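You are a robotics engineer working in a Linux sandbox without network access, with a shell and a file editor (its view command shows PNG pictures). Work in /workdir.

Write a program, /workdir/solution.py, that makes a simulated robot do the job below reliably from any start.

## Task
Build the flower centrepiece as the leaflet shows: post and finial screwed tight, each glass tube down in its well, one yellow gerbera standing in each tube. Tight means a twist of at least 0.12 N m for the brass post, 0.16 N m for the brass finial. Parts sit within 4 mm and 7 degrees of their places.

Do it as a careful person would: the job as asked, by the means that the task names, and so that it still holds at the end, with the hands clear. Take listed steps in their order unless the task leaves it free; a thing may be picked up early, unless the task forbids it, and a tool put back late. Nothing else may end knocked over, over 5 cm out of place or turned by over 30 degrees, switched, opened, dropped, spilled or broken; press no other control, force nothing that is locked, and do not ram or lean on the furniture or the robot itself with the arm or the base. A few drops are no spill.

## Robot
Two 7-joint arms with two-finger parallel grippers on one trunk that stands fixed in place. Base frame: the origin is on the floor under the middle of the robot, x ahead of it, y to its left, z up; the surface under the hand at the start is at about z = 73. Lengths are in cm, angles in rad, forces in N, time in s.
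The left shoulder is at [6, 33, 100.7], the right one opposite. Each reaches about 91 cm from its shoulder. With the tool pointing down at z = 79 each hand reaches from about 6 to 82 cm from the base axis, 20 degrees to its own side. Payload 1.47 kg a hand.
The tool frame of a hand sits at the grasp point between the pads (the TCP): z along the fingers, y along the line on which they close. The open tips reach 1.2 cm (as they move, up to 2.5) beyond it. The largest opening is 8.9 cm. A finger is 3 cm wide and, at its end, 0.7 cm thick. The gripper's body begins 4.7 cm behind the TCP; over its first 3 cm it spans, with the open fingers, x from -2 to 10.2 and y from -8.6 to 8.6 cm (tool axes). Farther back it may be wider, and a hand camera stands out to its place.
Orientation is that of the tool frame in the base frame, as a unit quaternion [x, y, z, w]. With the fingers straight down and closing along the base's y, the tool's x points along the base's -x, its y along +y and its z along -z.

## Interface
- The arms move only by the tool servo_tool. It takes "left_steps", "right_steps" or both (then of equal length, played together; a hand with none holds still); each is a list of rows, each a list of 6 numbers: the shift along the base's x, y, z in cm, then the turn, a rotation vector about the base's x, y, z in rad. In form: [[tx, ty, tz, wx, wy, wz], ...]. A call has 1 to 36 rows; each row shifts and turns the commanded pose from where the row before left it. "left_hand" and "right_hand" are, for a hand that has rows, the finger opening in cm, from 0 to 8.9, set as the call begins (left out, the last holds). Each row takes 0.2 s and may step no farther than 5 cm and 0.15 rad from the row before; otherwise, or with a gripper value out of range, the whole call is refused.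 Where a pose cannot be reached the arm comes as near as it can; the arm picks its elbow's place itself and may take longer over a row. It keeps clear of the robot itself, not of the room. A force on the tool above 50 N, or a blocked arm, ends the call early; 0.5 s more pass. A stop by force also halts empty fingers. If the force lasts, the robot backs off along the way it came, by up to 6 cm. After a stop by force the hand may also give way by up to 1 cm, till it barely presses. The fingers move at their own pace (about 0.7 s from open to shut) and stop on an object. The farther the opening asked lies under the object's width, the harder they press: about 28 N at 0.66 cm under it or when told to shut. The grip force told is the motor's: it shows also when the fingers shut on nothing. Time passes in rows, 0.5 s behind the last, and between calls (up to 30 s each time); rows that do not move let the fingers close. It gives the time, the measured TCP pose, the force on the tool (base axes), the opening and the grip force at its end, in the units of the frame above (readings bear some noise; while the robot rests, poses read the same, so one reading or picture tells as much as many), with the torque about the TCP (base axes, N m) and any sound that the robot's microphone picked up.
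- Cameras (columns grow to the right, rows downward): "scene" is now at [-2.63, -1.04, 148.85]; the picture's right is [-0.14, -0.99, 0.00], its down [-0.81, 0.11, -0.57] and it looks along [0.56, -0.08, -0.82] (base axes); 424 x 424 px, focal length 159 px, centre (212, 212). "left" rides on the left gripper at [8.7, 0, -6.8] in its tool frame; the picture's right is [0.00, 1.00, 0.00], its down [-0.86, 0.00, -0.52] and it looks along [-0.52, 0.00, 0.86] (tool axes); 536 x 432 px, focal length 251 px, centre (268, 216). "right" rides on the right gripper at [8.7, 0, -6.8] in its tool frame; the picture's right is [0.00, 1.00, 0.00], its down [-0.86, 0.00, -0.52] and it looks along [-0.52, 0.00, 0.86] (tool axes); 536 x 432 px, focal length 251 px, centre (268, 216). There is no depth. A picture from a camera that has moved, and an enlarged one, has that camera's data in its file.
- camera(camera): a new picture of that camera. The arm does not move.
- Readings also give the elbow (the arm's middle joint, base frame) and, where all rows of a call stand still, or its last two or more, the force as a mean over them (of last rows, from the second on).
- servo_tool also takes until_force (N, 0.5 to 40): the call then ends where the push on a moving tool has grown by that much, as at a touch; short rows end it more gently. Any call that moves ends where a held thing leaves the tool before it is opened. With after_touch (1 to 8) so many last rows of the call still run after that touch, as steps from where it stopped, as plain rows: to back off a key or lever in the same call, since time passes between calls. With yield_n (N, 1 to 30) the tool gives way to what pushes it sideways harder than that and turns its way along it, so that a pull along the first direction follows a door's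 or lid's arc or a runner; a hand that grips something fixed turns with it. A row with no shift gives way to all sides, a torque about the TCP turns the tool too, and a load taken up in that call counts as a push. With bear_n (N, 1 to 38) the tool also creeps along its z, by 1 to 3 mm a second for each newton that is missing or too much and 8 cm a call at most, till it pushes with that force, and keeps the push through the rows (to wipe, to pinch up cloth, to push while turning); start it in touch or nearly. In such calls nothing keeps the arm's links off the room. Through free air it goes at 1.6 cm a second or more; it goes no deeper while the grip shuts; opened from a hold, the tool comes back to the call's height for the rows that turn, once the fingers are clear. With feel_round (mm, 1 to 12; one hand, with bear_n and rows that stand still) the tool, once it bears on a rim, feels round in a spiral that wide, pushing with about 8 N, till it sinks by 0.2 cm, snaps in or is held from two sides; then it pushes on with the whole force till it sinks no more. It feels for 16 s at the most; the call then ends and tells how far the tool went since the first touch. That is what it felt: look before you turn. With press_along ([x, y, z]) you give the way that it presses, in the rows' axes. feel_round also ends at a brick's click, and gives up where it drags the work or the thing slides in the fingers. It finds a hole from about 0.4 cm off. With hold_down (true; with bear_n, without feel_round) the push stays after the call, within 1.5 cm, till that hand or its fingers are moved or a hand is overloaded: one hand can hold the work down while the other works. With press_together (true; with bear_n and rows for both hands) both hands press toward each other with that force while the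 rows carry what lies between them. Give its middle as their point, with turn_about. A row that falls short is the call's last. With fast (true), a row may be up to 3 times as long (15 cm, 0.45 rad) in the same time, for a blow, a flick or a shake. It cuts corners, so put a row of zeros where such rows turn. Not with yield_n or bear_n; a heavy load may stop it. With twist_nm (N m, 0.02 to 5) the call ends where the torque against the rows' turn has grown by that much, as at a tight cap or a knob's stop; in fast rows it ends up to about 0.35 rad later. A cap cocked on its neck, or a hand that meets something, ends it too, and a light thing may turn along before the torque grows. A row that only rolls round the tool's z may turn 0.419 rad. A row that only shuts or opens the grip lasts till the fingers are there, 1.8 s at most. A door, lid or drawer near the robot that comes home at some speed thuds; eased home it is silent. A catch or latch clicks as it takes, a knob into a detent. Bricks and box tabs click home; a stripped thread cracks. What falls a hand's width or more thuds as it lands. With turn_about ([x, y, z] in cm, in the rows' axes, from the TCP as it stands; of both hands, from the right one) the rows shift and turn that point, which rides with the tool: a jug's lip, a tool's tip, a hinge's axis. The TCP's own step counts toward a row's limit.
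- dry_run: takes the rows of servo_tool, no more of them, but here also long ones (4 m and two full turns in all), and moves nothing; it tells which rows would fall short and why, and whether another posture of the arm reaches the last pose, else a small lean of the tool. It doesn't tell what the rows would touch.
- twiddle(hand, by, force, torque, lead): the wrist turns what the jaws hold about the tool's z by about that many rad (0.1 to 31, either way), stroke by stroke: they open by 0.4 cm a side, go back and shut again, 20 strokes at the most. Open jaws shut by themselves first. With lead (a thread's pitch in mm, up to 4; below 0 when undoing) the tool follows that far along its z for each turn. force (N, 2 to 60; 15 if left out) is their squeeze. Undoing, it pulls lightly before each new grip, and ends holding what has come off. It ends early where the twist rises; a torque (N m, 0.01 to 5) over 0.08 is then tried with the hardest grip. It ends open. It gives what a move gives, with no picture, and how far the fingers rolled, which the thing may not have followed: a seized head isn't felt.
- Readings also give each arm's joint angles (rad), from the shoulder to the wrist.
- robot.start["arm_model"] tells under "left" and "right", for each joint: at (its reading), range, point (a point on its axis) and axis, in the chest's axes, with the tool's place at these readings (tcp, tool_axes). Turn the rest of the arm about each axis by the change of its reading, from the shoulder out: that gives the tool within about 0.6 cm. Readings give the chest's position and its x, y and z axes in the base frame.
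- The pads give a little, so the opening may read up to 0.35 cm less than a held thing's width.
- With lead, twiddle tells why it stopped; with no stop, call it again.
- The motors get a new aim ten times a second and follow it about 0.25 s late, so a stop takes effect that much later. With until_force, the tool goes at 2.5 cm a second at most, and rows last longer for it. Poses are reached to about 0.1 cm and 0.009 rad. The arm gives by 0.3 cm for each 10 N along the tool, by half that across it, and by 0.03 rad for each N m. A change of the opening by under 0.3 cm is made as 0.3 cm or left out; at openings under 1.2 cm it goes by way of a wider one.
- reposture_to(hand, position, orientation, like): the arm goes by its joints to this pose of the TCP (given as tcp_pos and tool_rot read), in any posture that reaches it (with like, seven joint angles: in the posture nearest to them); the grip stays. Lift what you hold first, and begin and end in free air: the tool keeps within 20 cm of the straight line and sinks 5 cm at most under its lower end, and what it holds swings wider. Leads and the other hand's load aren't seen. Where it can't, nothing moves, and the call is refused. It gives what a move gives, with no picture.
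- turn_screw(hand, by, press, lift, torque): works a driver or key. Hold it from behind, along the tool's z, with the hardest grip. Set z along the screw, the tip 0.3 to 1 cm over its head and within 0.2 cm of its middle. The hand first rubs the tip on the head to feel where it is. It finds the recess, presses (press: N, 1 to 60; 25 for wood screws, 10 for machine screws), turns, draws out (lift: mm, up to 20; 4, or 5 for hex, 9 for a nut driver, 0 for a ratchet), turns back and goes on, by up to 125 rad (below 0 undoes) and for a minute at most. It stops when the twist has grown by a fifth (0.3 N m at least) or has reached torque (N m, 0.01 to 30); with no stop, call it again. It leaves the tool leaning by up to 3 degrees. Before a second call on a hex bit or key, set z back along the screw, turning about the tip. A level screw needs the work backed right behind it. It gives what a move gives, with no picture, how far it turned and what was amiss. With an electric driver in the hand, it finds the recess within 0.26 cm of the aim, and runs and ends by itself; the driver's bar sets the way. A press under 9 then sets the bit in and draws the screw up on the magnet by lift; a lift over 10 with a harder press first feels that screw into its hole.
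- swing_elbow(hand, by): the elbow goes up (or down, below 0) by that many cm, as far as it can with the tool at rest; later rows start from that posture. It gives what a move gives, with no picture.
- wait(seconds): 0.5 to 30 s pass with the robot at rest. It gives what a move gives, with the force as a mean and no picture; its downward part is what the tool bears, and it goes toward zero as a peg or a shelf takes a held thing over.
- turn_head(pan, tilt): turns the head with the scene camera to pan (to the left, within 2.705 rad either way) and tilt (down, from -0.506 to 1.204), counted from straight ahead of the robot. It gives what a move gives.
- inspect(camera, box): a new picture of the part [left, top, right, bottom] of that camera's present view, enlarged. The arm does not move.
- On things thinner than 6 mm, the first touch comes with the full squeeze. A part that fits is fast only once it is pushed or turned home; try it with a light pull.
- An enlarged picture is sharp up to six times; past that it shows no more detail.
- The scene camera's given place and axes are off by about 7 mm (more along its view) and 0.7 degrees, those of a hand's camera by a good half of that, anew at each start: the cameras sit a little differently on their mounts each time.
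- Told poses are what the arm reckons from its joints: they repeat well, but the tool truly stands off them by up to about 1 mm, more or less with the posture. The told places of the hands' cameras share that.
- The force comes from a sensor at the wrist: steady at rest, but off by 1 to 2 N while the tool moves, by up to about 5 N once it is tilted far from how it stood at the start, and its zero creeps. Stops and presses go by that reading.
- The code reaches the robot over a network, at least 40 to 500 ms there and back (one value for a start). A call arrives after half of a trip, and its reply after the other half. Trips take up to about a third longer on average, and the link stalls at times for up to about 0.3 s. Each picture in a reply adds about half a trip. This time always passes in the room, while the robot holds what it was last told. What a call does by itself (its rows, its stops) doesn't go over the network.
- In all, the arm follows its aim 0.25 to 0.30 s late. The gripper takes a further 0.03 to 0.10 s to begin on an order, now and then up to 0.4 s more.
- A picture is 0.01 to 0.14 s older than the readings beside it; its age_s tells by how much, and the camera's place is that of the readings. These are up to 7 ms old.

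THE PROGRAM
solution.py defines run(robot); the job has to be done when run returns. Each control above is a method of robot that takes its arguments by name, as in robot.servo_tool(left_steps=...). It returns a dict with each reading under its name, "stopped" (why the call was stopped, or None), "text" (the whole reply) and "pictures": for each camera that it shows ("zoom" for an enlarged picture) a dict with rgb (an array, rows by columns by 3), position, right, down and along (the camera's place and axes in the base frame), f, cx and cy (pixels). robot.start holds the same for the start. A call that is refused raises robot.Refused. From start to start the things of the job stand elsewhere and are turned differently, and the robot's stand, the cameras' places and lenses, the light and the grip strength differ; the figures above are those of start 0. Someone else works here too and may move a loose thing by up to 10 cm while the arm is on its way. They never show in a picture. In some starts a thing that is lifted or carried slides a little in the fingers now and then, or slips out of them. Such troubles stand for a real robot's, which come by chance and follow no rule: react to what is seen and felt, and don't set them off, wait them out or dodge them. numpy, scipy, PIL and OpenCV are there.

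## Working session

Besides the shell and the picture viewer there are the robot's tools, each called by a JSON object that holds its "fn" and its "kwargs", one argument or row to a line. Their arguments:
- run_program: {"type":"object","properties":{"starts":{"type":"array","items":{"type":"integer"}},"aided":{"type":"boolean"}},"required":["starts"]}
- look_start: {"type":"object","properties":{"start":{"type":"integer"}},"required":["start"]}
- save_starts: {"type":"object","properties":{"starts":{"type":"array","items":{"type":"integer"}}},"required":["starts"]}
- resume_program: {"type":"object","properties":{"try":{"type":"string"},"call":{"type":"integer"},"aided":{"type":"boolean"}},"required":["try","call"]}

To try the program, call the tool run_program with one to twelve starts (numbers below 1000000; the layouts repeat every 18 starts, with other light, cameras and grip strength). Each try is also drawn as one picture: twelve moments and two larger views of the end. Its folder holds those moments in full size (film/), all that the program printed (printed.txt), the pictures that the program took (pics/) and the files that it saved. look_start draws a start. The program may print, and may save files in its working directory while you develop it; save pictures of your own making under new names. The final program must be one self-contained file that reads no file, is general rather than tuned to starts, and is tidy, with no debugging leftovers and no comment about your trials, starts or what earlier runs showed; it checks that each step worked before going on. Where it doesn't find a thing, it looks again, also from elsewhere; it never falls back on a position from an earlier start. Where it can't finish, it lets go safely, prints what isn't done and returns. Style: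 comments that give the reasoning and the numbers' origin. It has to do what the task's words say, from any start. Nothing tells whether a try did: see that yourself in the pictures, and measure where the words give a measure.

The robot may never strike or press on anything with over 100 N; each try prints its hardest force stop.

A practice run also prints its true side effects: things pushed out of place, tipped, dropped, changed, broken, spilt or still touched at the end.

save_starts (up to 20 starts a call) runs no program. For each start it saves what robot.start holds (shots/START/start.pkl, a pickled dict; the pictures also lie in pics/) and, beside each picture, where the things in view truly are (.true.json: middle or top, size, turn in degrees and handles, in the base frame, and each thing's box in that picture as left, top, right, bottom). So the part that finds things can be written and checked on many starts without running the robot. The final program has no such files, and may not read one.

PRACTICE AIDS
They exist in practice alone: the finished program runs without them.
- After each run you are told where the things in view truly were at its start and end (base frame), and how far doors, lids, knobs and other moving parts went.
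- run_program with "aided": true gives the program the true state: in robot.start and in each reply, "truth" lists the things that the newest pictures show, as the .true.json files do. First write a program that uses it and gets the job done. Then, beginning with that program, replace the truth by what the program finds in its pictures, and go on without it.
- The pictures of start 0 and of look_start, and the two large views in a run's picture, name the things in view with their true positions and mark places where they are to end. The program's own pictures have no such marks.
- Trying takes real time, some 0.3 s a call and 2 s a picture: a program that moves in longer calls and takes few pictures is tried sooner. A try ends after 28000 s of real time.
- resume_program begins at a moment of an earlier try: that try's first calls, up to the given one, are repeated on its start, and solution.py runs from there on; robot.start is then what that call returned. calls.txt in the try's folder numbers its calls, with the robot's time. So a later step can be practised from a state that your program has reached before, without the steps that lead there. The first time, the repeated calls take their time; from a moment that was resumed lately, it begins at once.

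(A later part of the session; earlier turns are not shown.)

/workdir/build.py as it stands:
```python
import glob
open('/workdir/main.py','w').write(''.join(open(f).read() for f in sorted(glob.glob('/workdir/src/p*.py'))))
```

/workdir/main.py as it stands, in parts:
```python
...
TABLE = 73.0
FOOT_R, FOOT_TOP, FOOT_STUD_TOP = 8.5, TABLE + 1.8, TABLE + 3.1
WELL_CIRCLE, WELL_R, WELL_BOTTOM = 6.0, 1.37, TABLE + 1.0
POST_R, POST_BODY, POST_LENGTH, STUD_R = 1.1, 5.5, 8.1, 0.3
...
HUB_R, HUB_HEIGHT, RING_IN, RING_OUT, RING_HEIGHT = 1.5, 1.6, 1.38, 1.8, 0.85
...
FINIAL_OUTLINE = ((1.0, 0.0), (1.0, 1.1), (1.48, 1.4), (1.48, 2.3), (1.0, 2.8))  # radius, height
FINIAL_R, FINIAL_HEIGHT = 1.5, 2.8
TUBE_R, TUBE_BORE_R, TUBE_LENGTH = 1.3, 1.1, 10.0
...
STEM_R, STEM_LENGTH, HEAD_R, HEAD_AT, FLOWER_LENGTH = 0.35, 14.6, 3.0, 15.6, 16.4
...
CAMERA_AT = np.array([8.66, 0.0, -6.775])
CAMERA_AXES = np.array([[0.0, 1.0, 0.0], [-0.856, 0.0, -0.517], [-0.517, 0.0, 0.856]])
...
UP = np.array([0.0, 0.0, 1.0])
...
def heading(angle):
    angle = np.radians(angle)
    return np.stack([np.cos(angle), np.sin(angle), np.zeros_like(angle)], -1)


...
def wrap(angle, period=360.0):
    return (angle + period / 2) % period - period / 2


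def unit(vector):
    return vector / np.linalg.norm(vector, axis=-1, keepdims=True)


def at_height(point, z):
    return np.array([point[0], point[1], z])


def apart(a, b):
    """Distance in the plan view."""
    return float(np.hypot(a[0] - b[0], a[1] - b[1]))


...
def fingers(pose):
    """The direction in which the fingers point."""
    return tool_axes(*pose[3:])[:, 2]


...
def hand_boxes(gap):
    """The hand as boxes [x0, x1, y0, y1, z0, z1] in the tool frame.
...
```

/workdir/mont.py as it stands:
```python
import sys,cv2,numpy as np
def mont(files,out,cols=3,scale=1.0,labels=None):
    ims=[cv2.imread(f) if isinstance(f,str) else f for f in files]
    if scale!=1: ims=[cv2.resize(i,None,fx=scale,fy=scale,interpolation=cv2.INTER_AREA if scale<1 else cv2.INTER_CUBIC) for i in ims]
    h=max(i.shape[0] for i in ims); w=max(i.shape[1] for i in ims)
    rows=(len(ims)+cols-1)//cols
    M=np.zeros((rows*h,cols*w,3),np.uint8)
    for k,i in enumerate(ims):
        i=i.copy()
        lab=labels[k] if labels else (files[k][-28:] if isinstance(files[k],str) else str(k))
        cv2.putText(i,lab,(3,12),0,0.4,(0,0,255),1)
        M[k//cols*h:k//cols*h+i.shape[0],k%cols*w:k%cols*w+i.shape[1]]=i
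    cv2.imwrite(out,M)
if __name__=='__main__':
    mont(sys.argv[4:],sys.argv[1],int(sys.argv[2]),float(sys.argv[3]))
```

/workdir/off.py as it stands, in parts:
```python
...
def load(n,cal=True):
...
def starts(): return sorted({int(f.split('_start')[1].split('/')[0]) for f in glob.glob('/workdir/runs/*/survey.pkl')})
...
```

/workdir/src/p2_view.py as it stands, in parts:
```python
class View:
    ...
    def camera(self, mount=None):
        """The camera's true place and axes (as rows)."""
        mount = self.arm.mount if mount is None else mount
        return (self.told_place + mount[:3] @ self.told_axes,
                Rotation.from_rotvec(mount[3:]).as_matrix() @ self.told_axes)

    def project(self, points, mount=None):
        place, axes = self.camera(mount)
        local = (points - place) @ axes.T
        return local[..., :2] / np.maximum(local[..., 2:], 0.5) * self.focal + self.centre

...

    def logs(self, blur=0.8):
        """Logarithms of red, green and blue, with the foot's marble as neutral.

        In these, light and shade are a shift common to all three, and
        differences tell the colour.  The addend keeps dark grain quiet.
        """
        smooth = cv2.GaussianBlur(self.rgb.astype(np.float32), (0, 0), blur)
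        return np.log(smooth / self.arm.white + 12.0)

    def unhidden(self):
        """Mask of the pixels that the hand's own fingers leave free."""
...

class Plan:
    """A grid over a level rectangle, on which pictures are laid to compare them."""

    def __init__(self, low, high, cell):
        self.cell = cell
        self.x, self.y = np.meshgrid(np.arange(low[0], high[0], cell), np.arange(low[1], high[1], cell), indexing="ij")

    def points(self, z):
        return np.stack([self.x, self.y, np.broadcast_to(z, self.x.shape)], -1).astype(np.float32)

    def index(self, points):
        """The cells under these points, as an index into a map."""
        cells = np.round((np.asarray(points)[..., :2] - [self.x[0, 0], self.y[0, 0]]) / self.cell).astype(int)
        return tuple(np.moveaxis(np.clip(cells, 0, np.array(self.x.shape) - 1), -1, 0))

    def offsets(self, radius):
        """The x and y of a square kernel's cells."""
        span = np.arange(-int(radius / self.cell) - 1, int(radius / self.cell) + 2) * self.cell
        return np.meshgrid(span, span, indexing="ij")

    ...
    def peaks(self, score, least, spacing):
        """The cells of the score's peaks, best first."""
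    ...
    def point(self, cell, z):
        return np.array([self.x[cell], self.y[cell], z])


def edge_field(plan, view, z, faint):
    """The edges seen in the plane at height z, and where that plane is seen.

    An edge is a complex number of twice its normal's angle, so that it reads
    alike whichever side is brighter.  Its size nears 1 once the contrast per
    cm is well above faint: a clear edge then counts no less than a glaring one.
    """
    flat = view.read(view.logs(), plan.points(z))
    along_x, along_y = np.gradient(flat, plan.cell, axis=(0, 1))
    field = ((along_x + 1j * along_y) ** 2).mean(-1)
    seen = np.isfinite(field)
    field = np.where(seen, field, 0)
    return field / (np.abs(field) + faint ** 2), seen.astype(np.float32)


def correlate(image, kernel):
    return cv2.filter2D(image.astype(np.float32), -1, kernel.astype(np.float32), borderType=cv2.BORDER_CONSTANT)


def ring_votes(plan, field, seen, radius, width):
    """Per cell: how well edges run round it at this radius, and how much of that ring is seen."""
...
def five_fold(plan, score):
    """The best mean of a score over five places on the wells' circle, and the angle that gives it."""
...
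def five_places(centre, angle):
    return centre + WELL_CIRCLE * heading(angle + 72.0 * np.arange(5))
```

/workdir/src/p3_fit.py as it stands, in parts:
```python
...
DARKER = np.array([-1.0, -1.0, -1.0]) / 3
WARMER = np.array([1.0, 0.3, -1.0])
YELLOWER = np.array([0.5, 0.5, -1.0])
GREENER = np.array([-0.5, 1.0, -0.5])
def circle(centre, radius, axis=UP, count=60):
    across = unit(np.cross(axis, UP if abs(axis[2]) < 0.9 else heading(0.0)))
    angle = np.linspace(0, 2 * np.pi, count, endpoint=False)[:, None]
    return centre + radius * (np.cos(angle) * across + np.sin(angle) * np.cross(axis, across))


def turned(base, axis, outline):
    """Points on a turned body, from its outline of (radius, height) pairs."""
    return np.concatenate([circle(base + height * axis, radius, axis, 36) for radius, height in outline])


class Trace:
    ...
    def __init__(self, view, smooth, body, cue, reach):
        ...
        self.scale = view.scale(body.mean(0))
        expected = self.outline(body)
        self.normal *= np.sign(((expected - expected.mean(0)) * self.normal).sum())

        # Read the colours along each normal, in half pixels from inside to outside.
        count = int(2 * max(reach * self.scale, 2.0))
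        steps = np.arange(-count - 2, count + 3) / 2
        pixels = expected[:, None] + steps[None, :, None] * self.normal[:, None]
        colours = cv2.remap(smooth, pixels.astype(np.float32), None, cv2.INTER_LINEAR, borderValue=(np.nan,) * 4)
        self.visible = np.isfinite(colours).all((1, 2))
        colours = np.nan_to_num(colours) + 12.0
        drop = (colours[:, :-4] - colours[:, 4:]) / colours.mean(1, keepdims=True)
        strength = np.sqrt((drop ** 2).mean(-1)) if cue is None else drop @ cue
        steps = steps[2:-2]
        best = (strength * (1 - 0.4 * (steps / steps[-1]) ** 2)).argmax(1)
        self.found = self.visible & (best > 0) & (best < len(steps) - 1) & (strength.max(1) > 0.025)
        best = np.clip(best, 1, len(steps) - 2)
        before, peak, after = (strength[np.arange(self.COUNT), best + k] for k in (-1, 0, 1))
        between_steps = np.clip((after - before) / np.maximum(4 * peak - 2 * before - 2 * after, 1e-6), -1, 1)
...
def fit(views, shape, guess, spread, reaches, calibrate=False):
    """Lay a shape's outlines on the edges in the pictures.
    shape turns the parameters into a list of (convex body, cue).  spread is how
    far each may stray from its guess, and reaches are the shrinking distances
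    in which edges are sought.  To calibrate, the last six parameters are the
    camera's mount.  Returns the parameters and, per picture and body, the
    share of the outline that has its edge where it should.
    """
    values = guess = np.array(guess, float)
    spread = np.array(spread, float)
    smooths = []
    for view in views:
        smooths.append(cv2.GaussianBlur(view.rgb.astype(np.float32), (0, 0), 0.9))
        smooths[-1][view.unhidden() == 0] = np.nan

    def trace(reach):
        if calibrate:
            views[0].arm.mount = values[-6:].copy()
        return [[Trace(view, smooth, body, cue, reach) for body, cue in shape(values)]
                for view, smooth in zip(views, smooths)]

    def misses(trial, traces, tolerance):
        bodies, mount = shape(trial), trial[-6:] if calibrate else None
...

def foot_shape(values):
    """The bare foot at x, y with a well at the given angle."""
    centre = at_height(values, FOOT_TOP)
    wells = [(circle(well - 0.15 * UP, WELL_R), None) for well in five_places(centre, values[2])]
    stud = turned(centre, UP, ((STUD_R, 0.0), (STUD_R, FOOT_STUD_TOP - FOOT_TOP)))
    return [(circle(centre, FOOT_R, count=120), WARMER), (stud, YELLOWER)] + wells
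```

View /workdir/view/a.png

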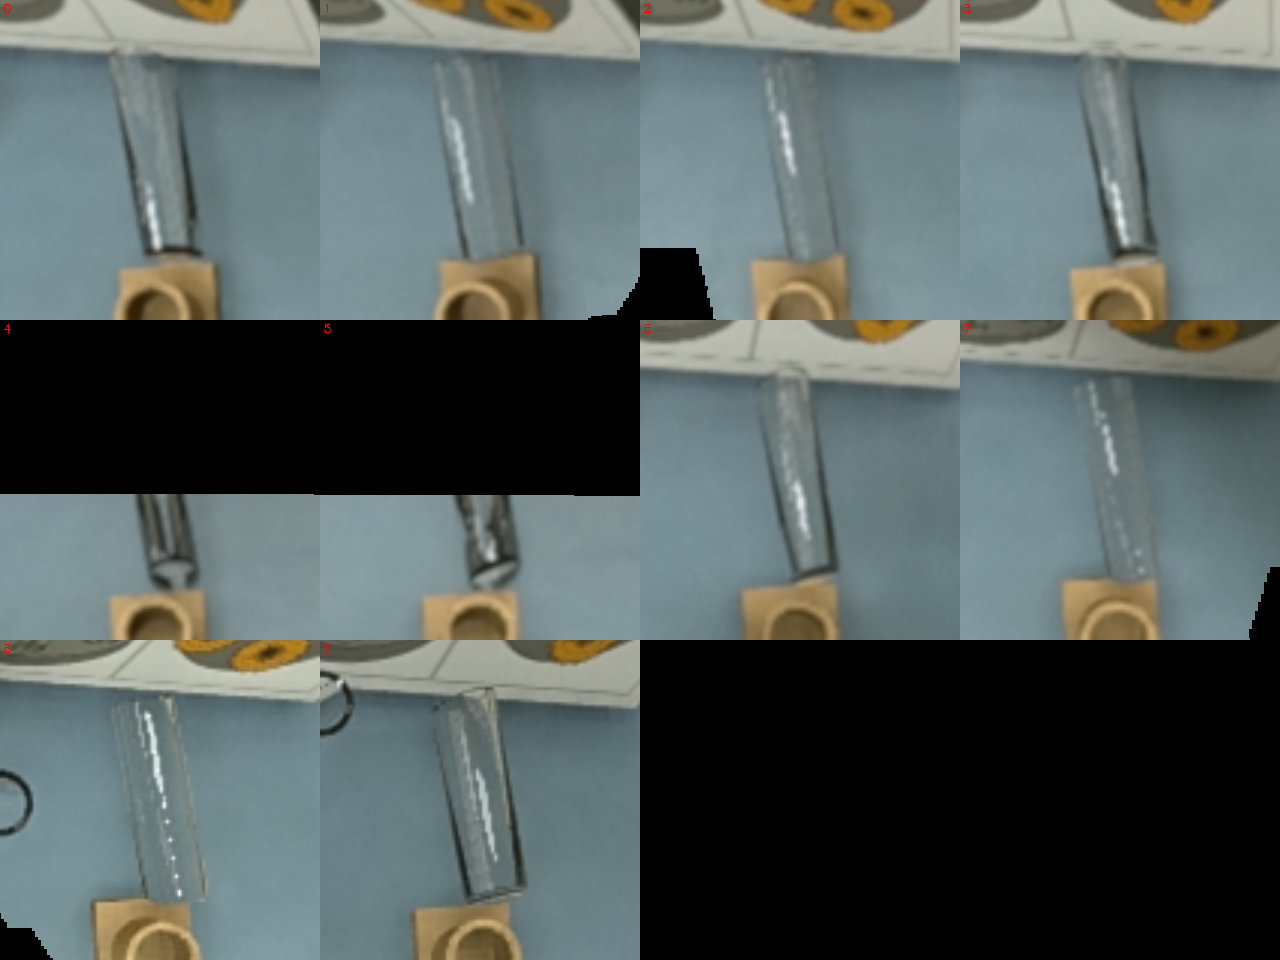

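```bash
cd /workdir && python3 - <<'EOF'
s=open('src/p2_view.py').read()
a=s.index('    def logs(self'); b=s.index('class Plan:')
s=s[:a]+'''    def smooth(self, blur=0.8):
        """The picture with the foot's marble as neutral, and NaN on the hand's own fingers."""
        image = cv2.GaussianBlur(self.rgb.astype(np.float32), (0, 0), blur) / self.arm.white
        hidden = np.zeros(image.shape[:2], np.uint8)
        to_base = CAMERA_AXES.T @ self.told_axes
        for box in hand_boxes(self.gap)[:-4]:
            corners = np.array(list(itertools.product(*(box.reshape(3, 2) + [-0.25, 0.25]))))
            pixels = self.project((corners - CAMERA_AT) @ to_base + self.told_place)
            cv2.fillConvexPoly(hidden, cv2.convexHull(pixels.round().astype(np.int32)), 1)
        image[hidden > 0] = np.nan
        return image + 12.0  # the addend keeps the grain of dark parts quiet

    def tones(self):
        """Redness, yellowness and brightness, as logarithms: shade then changes only the last."""
        red, green, blue = np.moveaxis(np.log(self.smooth()), -1, 0)
        return np.dstack([red - green, green - blue, (red + green + blue) / 3])

    def read(self, image, points):
        """The image's values where it shows these points; NaN outside it."""
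        return resample(image, self.project(np.asarray(points).reshape(1, -1, 3)))[0].reshape(
            np.shape(points)[:-1] + image.shape[2:])

    def lay(self, image, plan, z):
        """The image as it falls on a plan at height z; NaN outside it."""
        place, axes = self.camera()
        lens = np.array([[self.focal, 0, self.centre[0]], [0, self.focal, self.centre[1]], [0, 0, 1]])
        grid = np.array([[0, plan.cell, 0], [plan.cell, 0, 0], plan.point((0, 0), z) - place]).T
        return cv2.warpPerspective(image, lens @ axes @ grid, plan.x.shape[::-1], borderValue=(np.nan,) * 4,
                                   flags=cv2.INTER_LINEAR | cv2.WARP_INVERSE_MAP)

    def steepness(self, x, y, z):
        """The cosine of the angle between the vertical and the ray to a point."""
        place = self.camera()[0]
        return (place[2] - z) / np.sqrt((place[0] - x) ** 2 + (place[1] - y) ** 2 + (place[2] - z) ** 2)

    def shows(self, point):
        """Whether a point is in the picture and not behind the fingers."""
        return bool(np.isfinite(self.read(self.smooth(), point)).all())


def resample(image, pixels):
    return cv2.remap(image, pixels.astype(np.float32), None, cv2.INTER_LINEAR, borderValue=(np.nan,) * 4)


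# With the marble as neutral, brass and petals have a yellowness of 0.6 to 1.6 and
# wood of 0.3; stems have a redness of -0.25 with a yellowness of 0.3 to 0.5.
def is_gold(tones):
    return (tones[..., 1] > 0.52) & (tones[..., 0] > -0.05)


def is_green(tones):
    return (tones[..., 0] < -0.12) & (tones[..., 1] > 0.14)


'''+s[b:]
a=s.index('    def points(self, z)'); b=s.index('    def index(')
s=s[:a]+s[b:]
a=s.index('def edge_field'); b=s.index('def correlate')
s=s[:a]+'''def directions(field, faint):
    """Level a field of edges or lines, and tell where it is seen.

    Each is a complex number of twice its normal's angle, so that it reads alike
    from either side.  Its size is brought near 1 once it is well above faint:
    a clear edge then counts no less than a glaring one.
    """
    seen = np.isfinite(field)
    field = np.where(seen, field, 0)
    return field / (np.abs(field) + faint), seen.astype(np.float32)


def edges(plan, view, z, faint):
    """The edges in the plane at height z; faint is a contrast per cm."""
    along_x, along_y = np.gradient(view.lay(np.log(view.smooth()), plan, z), plan.cell, axis=(0, 1))
    return directions(((along_x + 1j * along_y) ** 2).mean(-1), faint ** 2)


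def dark_lines(plan, view, z):
    """The thin dark lines in the plane at height z, from the brightness's curvature."""
    flat = cv2.GaussianBlur(view.lay(np.log(view.smooth(0.6)).mean(-1), plan, z), (0, 0), 0.08 / plan.cell)
    along_x, along_y = np.gradient(flat, plan.cell)
    (xx, xy), yy = np.gradient(along_x, plan.cell), np.gradient(along_y, plan.cell, axis=1)
    return directions((xx - yy + 2j * xy) * (xx + yy > 0), 1.5)


'''+s[b:]
open('src/p2_view.py','w').write(s)
s=open('src/p3_fit.py').read()
s=s.replace('''    smooths = []
    for view in views:
        smooths.append(cv2.GaussianBlur(view.rgb.astype(np.float32), (0, 0), 0.9))
        smooths[-1][view.unhidden() == 0] = np.nan
''','''    smooths = [view.smooth() for view in views]
''')
s=s.replace('''        colours = cv2.remap(smooth, pixels.astype(np.float32), None, cv2.INTER_LINEAR, borderValue=(np.nan,) * 4)
''','''        colours = resample(smooth, pixels)
''').replace("np.nan_to_num(colours) + 12.0","np.nan_to_num(colours, nan=1.0)")
s=s[:s.index('def foot_shape')].rstrip('\n')+'\n\n'
open('src/p3_fit.py','w').write(s)
EOF
cat > src/p4_things.py <<'EOF'

class Turned:
    """A part that is round about an axis, which runs from its base to its top."""

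    def __init__(self, base, axis=UP):
        self.base, self.axis = np.array(base, float), unit(np.array(axis, float))

    def at(self, height):
        return self.base + height * self.axis

    @property
    def middle(self):
        return self.at(self.length / 2)

    @property
    def upright(self):
        return self.axis[2] > 0.97

    def bodies(self):
        return [turned(self.base, self.axis, outline) for outline in self.outlines]

    def shape(self):
        return [(body, YELLOWER) for body in self.bodies()]

    def surface(self):
        """Points all over the part, for keeping clear of it."""
        rings = []
        for outline in self.outlines:
            radii, heights = np.array(outline).T
            for height in np.linspace(heights[0], heights[-1], int(np.ptp(heights) / 0.8) + 2):
                radius = np.interp(height, heights, radii)
                rings.append(circle(self.at(height), radius, self.axis, int(radius * 8) + 2))
        return np.concatenate(rings)

    def freedom(self):
        """How far a fit may shift the part in x, y and z, swing it and tilt it (rad)."""
        return [1.0, 1.0, 0.04, 0.002, 0.002] if abs(self.axis[2]) > 0.97 else [1.0, 1.0, 0.05, 0.3, 0.01]

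    def varied(self, change):
        side = unit(np.cross(UP if abs(self.axis[2]) < 0.9 else heading(0.0), self.axis))
        axis = unit(self.axis + change[3] * side + change[4] * np.cross(self.axis, side))
        return type(self)(self.middle + change[:3] - axis * self.length / 2, axis)


class Post(Turned):
    name, length, radius = "post", POST_LENGTH, POST_R
    outlines = (((POST_R, 0.0), (POST_R, POST_BODY)), ((STUD_R, POST_BODY), (STUD_R, POST_LENGTH)))


class Finial(Turned):
    name, length, radius = "finial", FINIAL_HEIGHT, FINIAL_R
    outlines = (FINIAL_OUTLINE,)


class Tube(Turned):
    name, length, radius = "tube", TUBE_LENGTH, TUBE_R
    outlines = (((TUBE_R, 0.0), (TUBE_R, TUBE_LENGTH)),)

    def shape(self):
        """From above a standing tube is a dark ring; a lying one shows faint sides."""
        if not self.upright:
            return [(self.bodies()[0], None)]
        return [(circle(self.at(TUBE_LENGTH), TUBE_R), DARKER), (circle(self.at(TUBE_LENGTH), TUBE_BORE_R), -DARKER)]

    def freedom(self):
        return [1.0, 1.0, 0.4, 0.002, 0.002] if self.upright else super().freedom()


class Flower(Turned):
    name, length, radius = "flower", FLOWER_LENGTH, STEM_R
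    outlines = (((STEM_R, 0.0), (STEM_R, STEM_LENGTH)),
                ((STEM_R, STEM_LENGTH), (1.2, HEAD_AT - 0.1), (HEAD_R, HEAD_AT), (HEAD_R, FLOWER_LENGTH)))

    def shape(self):
        """The stem, and its end once more: that short edge alone tells the place along it."""
        return [(self.bodies()[0], GREENER), (turned(self.base, self.axis, ((STEM_R, 0.0), (STEM_R, 1.0))), GREENER)]

    def freedom(self):
        return [1.0, 1.0, 0.5, 0.2, 0.1]


class FiveFold:
    """A part with five places round its middle, the first of them at the given angle."""

    upright, axis = True, UP

    def __init__(self, base, angle):
        self.base = self.middle = np.array(base, float)
        self.angle = float(angle)

    def places(self, z):
        return five_places(at_height(self.base, z), self.angle)

    def freedom(self):
        return [1.0, 1.0, 0.03, 8.0]

    def varied(self, change):
        return type(self)(self.base + change[:3], self.angle + change[3])


class Holder(FiveFold):
    name, radius = "holder", HUB_R

    def shape(self):
        rings = self.places(self.base[2] + RING_HEIGHT)
        return ([(turned(ring, -UP, ((RING_OUT, 0.0), (RING_OUT, RING_HEIGHT))), DARKER) for ring in rings]
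                + [(circle(ring - RING_HEIGHT / 2 * UP, RING_IN - 0.1), -DARKER) for ring in rings[:0]])

    def surface(self):
        top = self.base + RING_HEIGHT * UP
        rings = self.places(top[2])
        return np.concatenate([circle(ring, RING_OUT, count=16) for ring in rings]
                              + [np.linspace(top, ring, 8) for ring in rings]
                              + [circle(self.base + HUB_HEIGHT * UP, HUB_R, count=12)])


class Foot(FiveFold):
    name = "foot"

    def shape(self):
        """The top's rim, the five wells under their chamfers, and the stud."""
        top = at_height(self.base, FOOT_TOP)
        return ([(circle(top, FOOT_R, count=120), WARMER)]
                + [(circle(well, WELL_R), None) for well in self.places(FOOT_TOP - 0.15)]
                + [(turned(top, UP, ((STUD_R, 0.0), (STUD_R, FOOT_STUD_TOP - FOOT_TOP))), YELLOWER)])

    def surface(self):
        top = at_height(self.base, FOOT_TOP)
        return np.concatenate([circle(top, radius, count=int(radius * 8)) for radius in np.arange(1.5, FOOT_R + 0.1)]
                              + [[at_height(top, FOOT_STUD_TOP)]])


def refine(thing, views, reaches=(0.6, 0.3, 0.15), bodies=slice(None)):
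    """The thing as these pictures show it, and the share of each of its outlines that they bear out."""
    spread = thing.freedom()
    change, shares = fit(views, lambda trial: thing.varied(trial).shape()[bodies], np.zeros(len(spread)), spread, reaches)
    return thing.varied(change), shares.mean(0)


def best_views(views, point, count=4):
    """Those of the pictures that show a point most nearly from above."""
    ranked = sorted(views, key=lambda view: -view.steepness(*point))
    return list(itertools.islice((view for view in ranked if view.shows(point)), count))

EOF
cat > src/p5_find.py <<'EOF'

SEARCH_LOW, SEARCH_HIGH = (20.0, -75.0), (92.0, 50.0)  # the top that the hands can reach


def find_foot(views, ring_z=FOOT_TOP, ring_r=WELL_R):
    """The foot: a big round edge with five small ones inside, its wells or the holder's rings."""
    plan = Plan(SEARCH_LOW, SEARCH_HIGH, 0.2)
    rim = sum(np.array(ring_votes(plan, *edges(plan, view, FOOT_TOP, 0.3), FOOT_R, 0.15)) for view in views)
    small = sum(np.array(ring_votes(plan, *edges(plan, view, ring_z, 0.3), ring_r, 0.15)) for view in views)
    five, angle = five_fold(plan, small[0] / (small[1] + 0.5))
    # The foot scores 0.35 to 0.6 here, and nothing else above 0.2.
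    for cell in plan.peaks(np.minimum(rim[0] / (rim[1] + 0.5), 2 * five), 0.24, FOOT_R):
        return Foot(plan.point(cell, TABLE), angle[cell])
    return None


def find_holder(views, table):
    """The holder: five dark rings that are light inside."""
    plan = Plan(SEARCH_LOW, SEARCH_HIGH, 0.2)
    dark = seen = 0
    for view in views:
        flat = view.lay(view.tones()[..., 2].copy(), plan, TABLE + 0.5)
        weight = np.isfinite(flat) * np.clip(view.steepness(plan.x, plan.y, TABLE) - 0.7, 0, 1)
        dark, seen = dark + weight * np.nan_to_num(np.clip((table[2] - flat) / 0.9, 0, 1)), seen + weight
    dark = dark / (seen + 0.02)
    radius = np.hypot(*plan.offsets(RING_OUT))
    wall, inside = (radius > RING_IN) & (radius < RING_OUT), radius < 0.9
    five, angle = five_fold(plan, correlate(dark, wall / wall.sum() - inside / inside.sum()))
    score = np.minimum(five, cv2.blur(dark.astype(np.float32), (9, 9)))
    for cell in plan.peaks(score, 0.25, WELL_CIRCLE):
        holder = Holder(plan.point(cell, TABLE), angle[cell])
        holder, shares = refine(holder, best_views(views, holder.base))
        if shares.mean() > 0.4:
            return holder
    return None


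def find_standing_tubes(views):
    """Likely tubes with their scores, best first: dark rings that line up at the height of a rim."""
    plan = Plan(SEARCH_LOW, SEARCH_HIGH, 0.1)
    score = np.zeros(plan.x.shape)
    for z in (TABLE + TUBE_LENGTH, TABLE + TUBE_LENGTH + 0.5):  # on the table, or in the wooden stand
        total = weight = 0
        for view in views:
            votes, seen = ring_votes(plan, *dark_lines(plan, view, z), (TUBE_R + TUBE_BORE_R) / 2, 0.1)
            # A rim is dark only from above.  The root lets no single picture carry the vote.
            steep = np.clip((view.steepness(plan.x, plan.y, z) - 0.72) / 0.2, 0, 1)
            total, weight = total + steep * np.sqrt(np.maximum(votes * seen, 0)), weight + steep * seen
        score = np.maximum(score, (total / (weight + 0.35)) ** 2)
    return [(Tube(plan.point(cell, TABLE)), score[cell]) for cell in plan.peaks(score, 0.2, 2 * TUBE_R - 0.2)]


def find_lying_tubes(views, see_through):
    """Likely lying tubes, best first: two faint parallel edges on a top that shows through."""
    plan = Plan(SEARCH_LOW, SEARCH_HIGH, 0.15)
    field = weight = 0
    for view in views:
        one, seen = edges(plan, view, TABLE + TUBE_R, 0.15)
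        steep = np.clip(view.steepness(plan.x, plan.y, TABLE) - 0.7, 0, 1)
        field, weight = field + one * steep, weight + seen * steep
    field = field / (weight + 0.1)
    clear = see_through(plan)
    x, y = plan.offsets(TUBE_LENGTH / 2 + 0.5)
    score, angle = np.zeros(plan.x.shape), np.zeros(plan.x.shape)
    for turn in np.arange(0.0, 180.0, 6.0):
        cos, sin = heading(turn)[:2]
        along, across = x * cos + y * sin, y * cos - x * sin
        lengthwise = -(field * np.exp(-2j * np.radians(turn))).real
        quarters = [(np.abs(across - side) < 0.3) & (np.abs(along - end) < TUBE_LENGTH / 4)
                    for side in (-1.15, 1.15) for end in (-TUBE_LENGTH / 4, TUBE_LENGTH / 4)]
        inside = (np.abs(across) < 1.0) & (np.abs(along) < TUBE_LENGTH / 2 - 0.5)
        votes = np.array([correlate(lengthwise, quarter / quarter.sum()) for quarter in quarters])
        votes = (votes.min(0) + votes.mean(0)) / 2 * (votes.min(0) > 0.05) * correlate(clear, inside / inside.sum()) ** 3
        angle[votes > score] = turn
        score = np.maximum(score, votes)
    return [(Tube(plan.point(cell, TABLE + TUBE_R) - TUBE_LENGTH / 2 * heading(angle[cell]), heading(angle[cell])),
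             score[cell]) for cell in plan.peaks(score, 0.12, 4.0)]


class Volume:
    """The space over the table, with the colours that the survey's pictures give each voxel.

    A voxel that all pictures show as gold or green lies in a thing of that
    colour; one through which some picture shows the table is empty.
    """

    def __init__(self, views, table):
        self.plan = Plan(SEARCH_LOW, SEARCH_HIGH, 0.3)
        self.levels = np.arange(TABLE + 0.2, TABLE + 13.0, 0.4)
        counts = np.zeros((len(self.levels), *self.plan.x.shape, 4), np.float32)
        for view in views:
            tones = view.tones()
            bare = (np.linalg.norm(tones[..., :2] - table[:2], axis=-1) < 0.085) & (tones[..., 2] > table[2] - 0.9)
            masks = np.dstack([is_gold(tones), is_green(tones), bare, np.isfinite(tones[..., 0])]).astype(np.float32)
            for count, z in zip(counts, self.levels):
                count += np.nan_to_num(view.lay(masks, self.plan, z))
        gold, green, self.bare, self.seen = np.moveaxis(counts, -1, 0)
        self.gold = (gold > 0.7 * self.seen) & (self.seen > 1.5)
        self.green = (green > 0.55 * self.seen) & (self.seen > 1.5)

    def blobs(self, mask, highest, least):
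        """The points of each lump that begins below a height, if it has enough voxels."""
        labels, count = ndimage.label(ndimage.binary_dilation(mask), np.ones((3, 3, 3)))
        level, row, column = np.nonzero(mask)
        points = np.c_[self.plan.x[row, column], self.plan.y[row, column], self.levels[level]]
        lumps = (points[labels[mask] == label] for label in range(1, count + 1))
        return [lump for lump in lumps if len(lump) >= least and lump[:, 2].min() < highest]

    def see_through(self, plan):
        """Where, on a finer plan, nothing opaque lies on the table."""
        return (self.bare[3] > 0.15 * self.seen[3])[self.plan.index(np.dstack([plan.x, plan.y]))]

    def ground(self, things):
        """Maps of the bare table and of the height of all that is not one of these things."""
        plan = self.plan
        bare = self.bare[0] > 0.9
        heights = np.cumprod(self.bare < 0.9, axis=0).sum(0) * 0.4
        heights[heights > 12.5] = 27.0  # taller than the volume: as tall as a leaflet

        # The table reaches as far as its colour does.  What hides its far part is a leaflet,
        # which leans back by 36 degrees.
        body = ndimage.binary_opening(bare, np.ones((5, 5)))
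        labels, _ = ndimage.label(body)
        body = labels == np.bincount(labels[body]).argmax()
        across = body.sum(0) * plan.cell > 8.0
        near = np.percentile(np.where(body, plan.x, np.inf).min(0)[across], 20)
        on_table = (plan.x > near + 0.6) & ndimage.binary_erosion(across, iterations=3)[None]
        far = np.where(body, plan.x, -np.inf).max(0)
        heights = np.where(plan.x > far, np.minimum((plan.x - far) * 1.4, 27.0), heights) * on_table
        for thing in things:
            footprint = np.ones(plan.x.shape, bool)
            footprint[plan.index(thing.surface())] = False
            low = heights < thing.surface()[:, 2].max() - TABLE + 4.0
            heights[(ndimage.distance_transform_edt(footprint) * plan.cell < 1.0) & low] = 0.0
        return bare & on_table, ndimage.grey_opening(heights, (3, 3))


def principal(points):
    """The middle of a lump, its long direction, and its extent along that."""
    centre = points.mean(0)
    direction = np.linalg.svd(points - centre, full_matrices=False)[2][0]
    along = (points - centre) @ direction
    return centre + direction * (along.max() + along.min()) / 2, direction, float(np.ptp(along))


def gold_share(views, points):
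    return float(np.mean([is_gold(view.read(view.tones(), points)).mean() for view in views]))


def find_flowers(views, volume):
    """The lying flowers: long green lumps with petals at one end."""
    flowers = []
    for lump in volume.blobs(volume.green & (volume.levels < TABLE + 7)[:, None, None], TABLE + 5, 30):
        centre, direction, length = principal(lump)
        if not 8.0 < length < 19.0:
            continue
        near = best_views(views, centre)
        both = [Flower(centre - way * length / 2, way) for way in (direction, -direction)]
        petals = [gold_share(near, np.linspace(one.at(HEAD_AT - 0.8), one.at(HEAD_AT + 1.2), 8)) for one in both]
        flower, shares = refine(both[int(np.argmax(petals))], near)
        if max(petals) > 0.2 and shares[0] > 0.4:
            flowers.append(flower)
    return flowers


def find_brass(views, volume, flowers, foot):
    """The loose post and finial, each as the gold lump and attitude that fits it best."""
    best = {}
    for lump in volume.blobs(volume.gold, TABLE + 3.5, 60):
        centre, direction, length = principal(lump * [1, 1, 0])
        if length > 10.0 or apart(centre, foot.base) < 1.0 or any(apart(centre, one.at(HEAD_AT)) < 1.5 for one in flowers):
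            continue
        floor = FOOT_TOP if apart(centre, foot.base) < FOOT_R else TABLE
        spot = at_height(lump.mean(0), floor)
        if length > 4.2:
            guesses = [Post(spot + POST_R * UP - way * POST_BODY / 2, way) for way in (direction, -direction)]
        else:
            guesses = [Post(spot), Finial(spot)]
        near = best_views(views, spot)
        for guess in guesses:
            thing, shares = refine(guess, near)
            if shares.mean() > best.get(thing.name, (0.45, None))[0]:
                best[thing.name] = (shares.mean(), thing)
    return {name: thing for name, (_, thing) in best.items()}

EOF
cat > t2.py <<'EOF'
from off import *
import warnings; warnings.simplefilter('ignore')
for n in ([int(a) for a in sys.argv[1:]] or starts()):
    V,T,A=load(n,False); out={}
    F=find_foot([v for v in V if v.tag=='survey' and v.side=='right'])
    for s in('right','left'):
        S=[v for v in V if v.side==s and (abs(v.project(F.base)-[268,190])<[210,150]).all()]
        x,q=fit(S,lambda t:F.varied(t).shape(),[0]*10,F.freedom()+[.6]*3+[.012]*3,(1.6,.8,.4,.2,.15),True)
        G=F.varied(x)
        pts=circle(at_height(G.base,FOOT_TOP),3.2); w=np.nanmedian(np.concatenate([v.read(v.smooth()-12,pts) for v in S]),0); out[s]=(x[4:],(w/w.mean()).astype('f'))
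    print(n,G.base,T['foot'][0]['centre'])
    pickle.dump(out,open(f'cal/{n}.pkl','wb'))
EOF
cat > t5.py <<'EOF'
from off import *
import warnings; warnings.simplefilter('ignore')
ims=[]
for n in ([int(a) for a in sys.argv[1:]] or starts()):
    V,T,A=load(n); S=[v for v in V if v.tag=='survey']; t=time.time(); C=lambda k:[np.array(u['centre']) for u in T[k]]
    F=find_foot(S); near=best_views(S,F.base)
    table=np.nanmedian(np.concatenate([v.read(v.tones(),circle(F.base,FOOT_R+2.5)) for v in near]),0)
    vol=Volume(S,table); t1=time.time()-t
    H=find_holder(S,table); fl=find_flowers(S,vol); br=find_brass(S,vol,fl,F); tb=find_standing_tubes(S); t2=time.time()-t
    ly=find_lying_tubes(S,vol.see_through)
    d=lambda p,k:round(float(min(np.linalg.norm(p-c) for c in C(k))),1)
    hy=T['holder'][0]['yaw']
    print(n,'H',H and (round(apart(H.base,C('holder')[0]-.57*heading(hy)),2),round(wrap(H.angle-hy,72),1)),'FL',[d(f.middle,'gerbera') for f in fl],'B',{k:d(b.middle,k) for k,b in br.items()},'t %.1f %.1f %.1f'%(t1,t2,time.time()-t))
    print('    T',[(round(float(s),2),d(u.middle,'glass')) for u,s in tb[:7]],'L',[(round(float(s),2),d(u.middle,'glass')) for u,s in ly[:3]])
    bare,h=vol.ground([F]+([H] if H else [])+fl+list(br.values())+[u for u,s in tb[:5]])
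    ims.append(top(np.dstack([h*25,h*8,bare*120])))
mont(ims,'view/a.png',3,1.4)
EOF
python3 t2.py >/dev/null && python3 t5.py
```

```text
18 H (0.03, 0.4) FL [0.3, 0.2, 0.2, 0.1, 0.2] B {'finial': 0.2, 'post': 0.2} t 1.6 6.7 9.9
    T [(0.42, 0.1), (0.39, 0.1), (0.39, 0.0), (0.29, 0.1), (0.26, 24.1), (0.25, 0.1), (0.23, 22.3)] L [(0.26, 12.8), (0.25, 10.9), (0.25, 8.7)]
19 H (0.02, 0.3) FL [0.2, 0.1, 0.2, 0.2, 0.2] B {'post': 0.1, 'finial': 0.1} t 2.3 7.9 11.0
    T [(0.45, 0.0), (0.45, 0.1), (0.45, 0.1), (0.44, 0.0), (0.21, 16.0)] L [(0.38, 0.3), (0.3, 10.0), (0.28, 13.4)]
20 H (0.15, -0.0) FL [0.1, 0.2, 0.2, 0.2, 0.1] B {'post': 0.2, 'finial': 0.1} t 2.1 8.6 11.7
    T [(0.4, 0.2), (0.37, 0.1), (0.36, 0.0), (0.34, 0.1), (0.3, 0.1)] L [(0.48, 24.9), (0.47, 20.9), (0.45, 15.5)]
21 H (0.07, -0.2) FL [0.2, 0.2, 0.2, 0.1, 0.2] B {'post': 0.1, 'finial': 0.0} t 2.2 8.1 11.3
    T [(0.46, 0.0), (0.44, 0.1), (0.43, 0.1), (0.4, 0.1), (0.37, 0.1)] L [(0.31, 9.3), (0.29, 9.6), (0.29, 8.9)]
22 H (0.06, -0.2) FL [0.2, 0.1, 0.2, 0.2, 0.1] B {'finial': 0.1, 'post': 0.1} t 2.0 7.8 10.9
    T [(0.4, 0.0), (0.4, 0.1), (0.38, 0.1), (0.37, 0.1), (0.36, 0.1), (0.2, 12.1)] L [(0.36, 8.2), (0.32, 14.8), (0.31, 11.2)]
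23 H (0.12, -0.1) FL [0.2, 0.2, 0.1, 0.2, 0.1] B {'post': 0.1, 'finial': 0.0} t 1.9 7.8 11.0
    T [(0.48, 0.0), (0.48, 0.1), (0.47, 0.1), (0.46, 0.1), (0.46, 0.0), (0.24, 11.0)] L [(0.28, 19.6), (0.24, 22.3), (0.22, 38.3)]
24 H (0.04, -0.3) FL [0.1, 0.1, 0.1, 0.2, 0.1] B {'finial': 0.1, 'post': 0.1} t 2.1 8.4 11.4
    T [(0.45, 0.1), (0.43, 0.0), (0.41, 0.1), (0.38, 0.0), (0.36, 0.1), (0.21, 9.8)] L [(0.4, 13.9), (0.32, 7.3), (0.31, 35.0)]
25 H (0.09, -0.2) FL [0.3, 0.2, 0.2, 0.1, 0.3] B {'finial': 0.1, 'post': 0.1} t 1.9 7.5 10.5
    T [(0.46, 0.1), (0.42, 0.1), (0.4, 0.5), (0.39, 0.0), (0.38, 0.1), (0.21, 8.1), (0.21, 5.3)] L [(0.27, 16.3), (0.27, 11.6), (0.26, 9.0)]
26 H (0.06, 0.2) FL [0.2, 0.1, 0.2, 0.2, 0.2] B {'finial': 0.0} t 2.0 7.8 10.8
    T [(0.43, 0.1), (0.43, 0.1), (0.37, 0.1), (0.36, 0.2), (0.33, 0.1)] L [(0.51, 27.0), (0.44, 25.2), (0.41, 8.6)]
27 H (0.06, -0.1) FL [0.1, 0.2, 0.1, 0.2, 0.1] B {'finial': 0.1, 'post': 0.1} t 2.0 7.5 10.7
    T [(0.41, 0.1), (0.4, 0.1), (0.4, 0.0), (0.36, 0.1), (0.31, 0.1)] L [(0.32, 11.5), (0.31, 16.8), (0.3, 21.0)]
```

View /workdir/view/a.png

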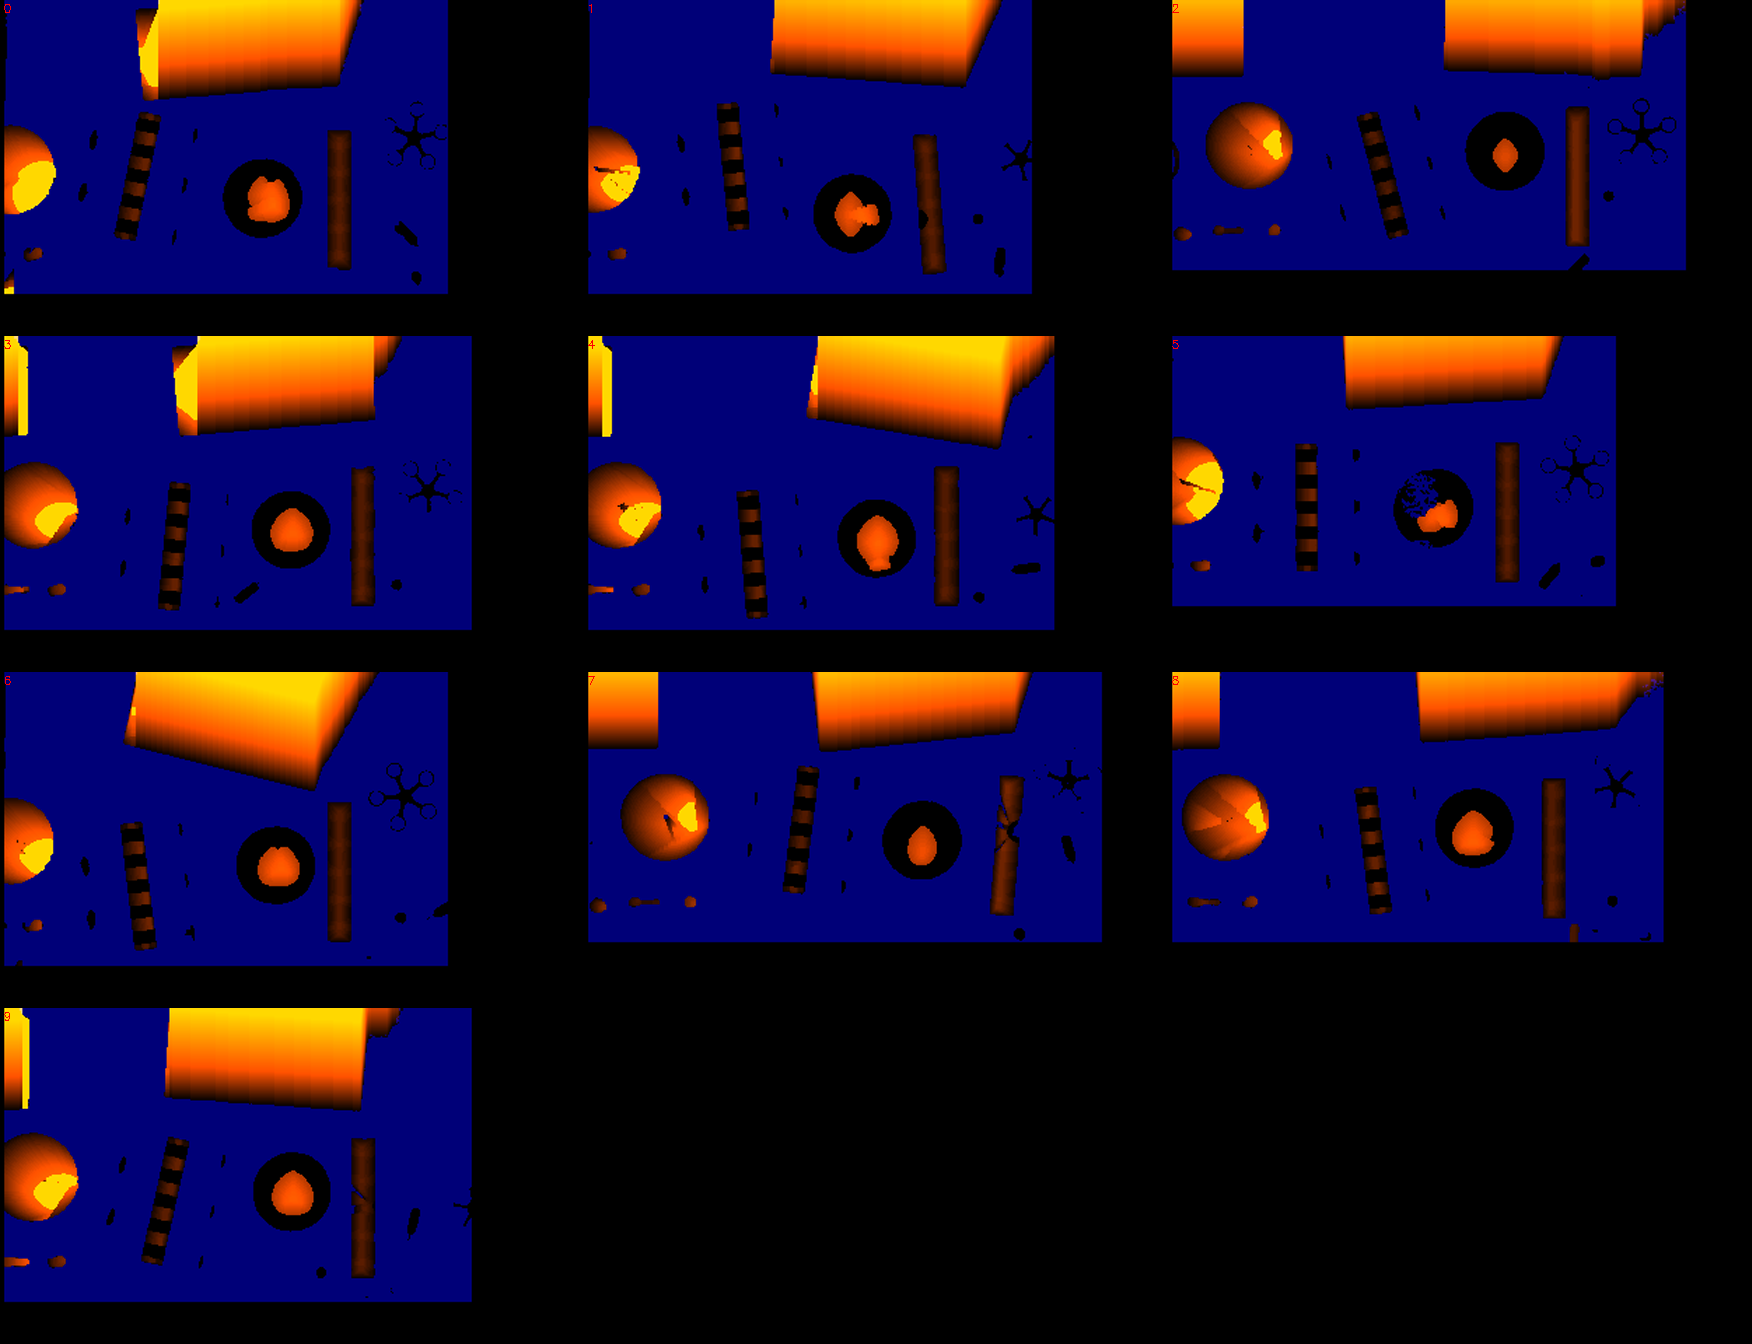

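```bash
cd /workdir && cat > t6.py <<'EOF'
from off import *
import warnings; warnings.simplefilter('ignore')
ims=[]
for n in (26,20):
    V,T,A=load(n); S=[v for v in V if v.tag=='survey']
    F=find_foot(S); near=best_views(S,F.base)
    table=np.nanmedian(np.concatenate([v.read(v.tones(),circle(F.base,FOOT_R+2.5)) for v in near]),0)
    vol=Volume(S,table); ly=find_lying_tubes(S,vol.see_through); print([(u.middle[:2],u.axis[:2],round(s,2)) for u,s in ly[:6]])
    for l in vol.blobs(vol.gold,TABLE+3.5,60): print(len(l),*principal(l*[1,1,0]),l[:,2].max())
    c=np.array(T['post'][0]['centre'])
    for v in best_views(S,c,3): 
        im=v.rgb[:,:,::-1].copy(); im[is_gold(v.tones())]=(255,0,255); ims.append(im)
mont(ims,'view/a.png',3)
EOF
python3 t6.py
```

```text
[(array([ 77.75, -40.95]), array([-0.208,  0.978]), np.float64(0.51)), (array([ 77.45, -35.7 ]), array([0., 1.]), np.float64(0.44)), (array([ 48.95, -17.4 ]), array([-0.208,  0.978]), np.float64(0.41)), (array([ 49.1 , -13.35]), array([0.309, 0.951]), np.float64(0.4)), (array([ 77.15, -31.65]), array([0., 1.]), np.float64(0.4)), (array([ 76.25, -19.35]), array([0., 1.]), np.float64(0.38))]
256 [ 20.402 -49.668   0.   ] [0.172 0.985 0.   ] 5.718409490026206 79.6000000000001
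4967 [ 28.731 -48.359   0.   ] [-0.141  0.99   0.   ] 9.801064918674584 83.60000000000015
2997 [ 31.891 -35.442   0.   ] [ 0.86 -0.51  0.  ] 11.575769715281094 83.20000000000014
316 [ 42.688 -45.133   0.   ] [0.153 0.988 0.   ] 2.2587410285693474 77.20000000000006
393 [44.009 -5.768  0.   ] [0.99  0.139 0.   ] 4.325781756665854 78.00000000000007
268 [46.983 15.711  0.   ] [0.989 0.148 0.   ] 4.2425443071153985 78.40000000000008
412 [54.957 -4.392  0.   ] [-0.988 -0.154 -0.   ] 4.584855996436106 78.40000000000008
286 [57.936 17.048  0.   ] [-0.99  -0.143 -0.   ] 4.582524330356337 78.40000000000008
393 [65.777 -3.018  0.   ] [0.987 0.159 0.   ] 4.585770937580676 78.40000000000008
2691 [ 82.768 -40.272   0.   ] [-0.268  0.963  0.   ] 9.716221808941786 85.20000000000017
[(array([ 75.35, -15.3 ]), array([0., 1.]), np.float64(0.48)), (array([ 75.05, -19.35]), array([0., 1.]), np.float64(0.47)), (array([ 75.05, -24.9 ]), array([0., 1.]), np.float64(0.45)), (array([ 50.75, -26.25]), array([-0.407,  0.914]), np.float64(0.38)), (array([ 74.75, -28.95]), array([0., 1.]), np.float64(0.38)), (array([ 49.85, -22.2 ]), array([0., 1.]), np.float64(0.38))]
447 [ 28.831 -46.035   0.   ] [0.603 0.798 0.   ] 6.782124160706271 84.40000000000016
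87 [ 28.289 -33.832   0.   ] [0.776 0.631 0.   ] 3.4629590770394416 74.80000000000003
978 [ 33.84  -36.871   0.   ] [ 0.74  -0.672  0.   ] 8.092396603074112 78.40000000000008
385 [46.251 -9.004  0.   ] [0.964 0.268 0.   ] 4.65700373751705 78.40000000000008
321 [46.405 12.734  0.   ] [0.959 0.283 0.   ] 4.4527384093063995 78.40000000000008
350 [ 49.654 -44.37    0.   ] [0.087 0.996 0.   ] 2.4432202365437012 77.20000000000006
422 [56.783 -6.273  0.   ] [0.966 0.258 0.   ] 4.734787664593432 78.00000000000007
338 [57.044 15.468  0.   ] [-0.956 -0.293 -0.   ] 4.742041580347683 78.40000000000008
485 [67.467 -3.531  0.   ] [0.96  0.279 0.   ] 4.5351675155701425 78.00000000000007
2793 [ 78.687 -45.521   0.   ] [-0.07   0.998  0.   ] 8.37366246368493 85.60000000000018
```

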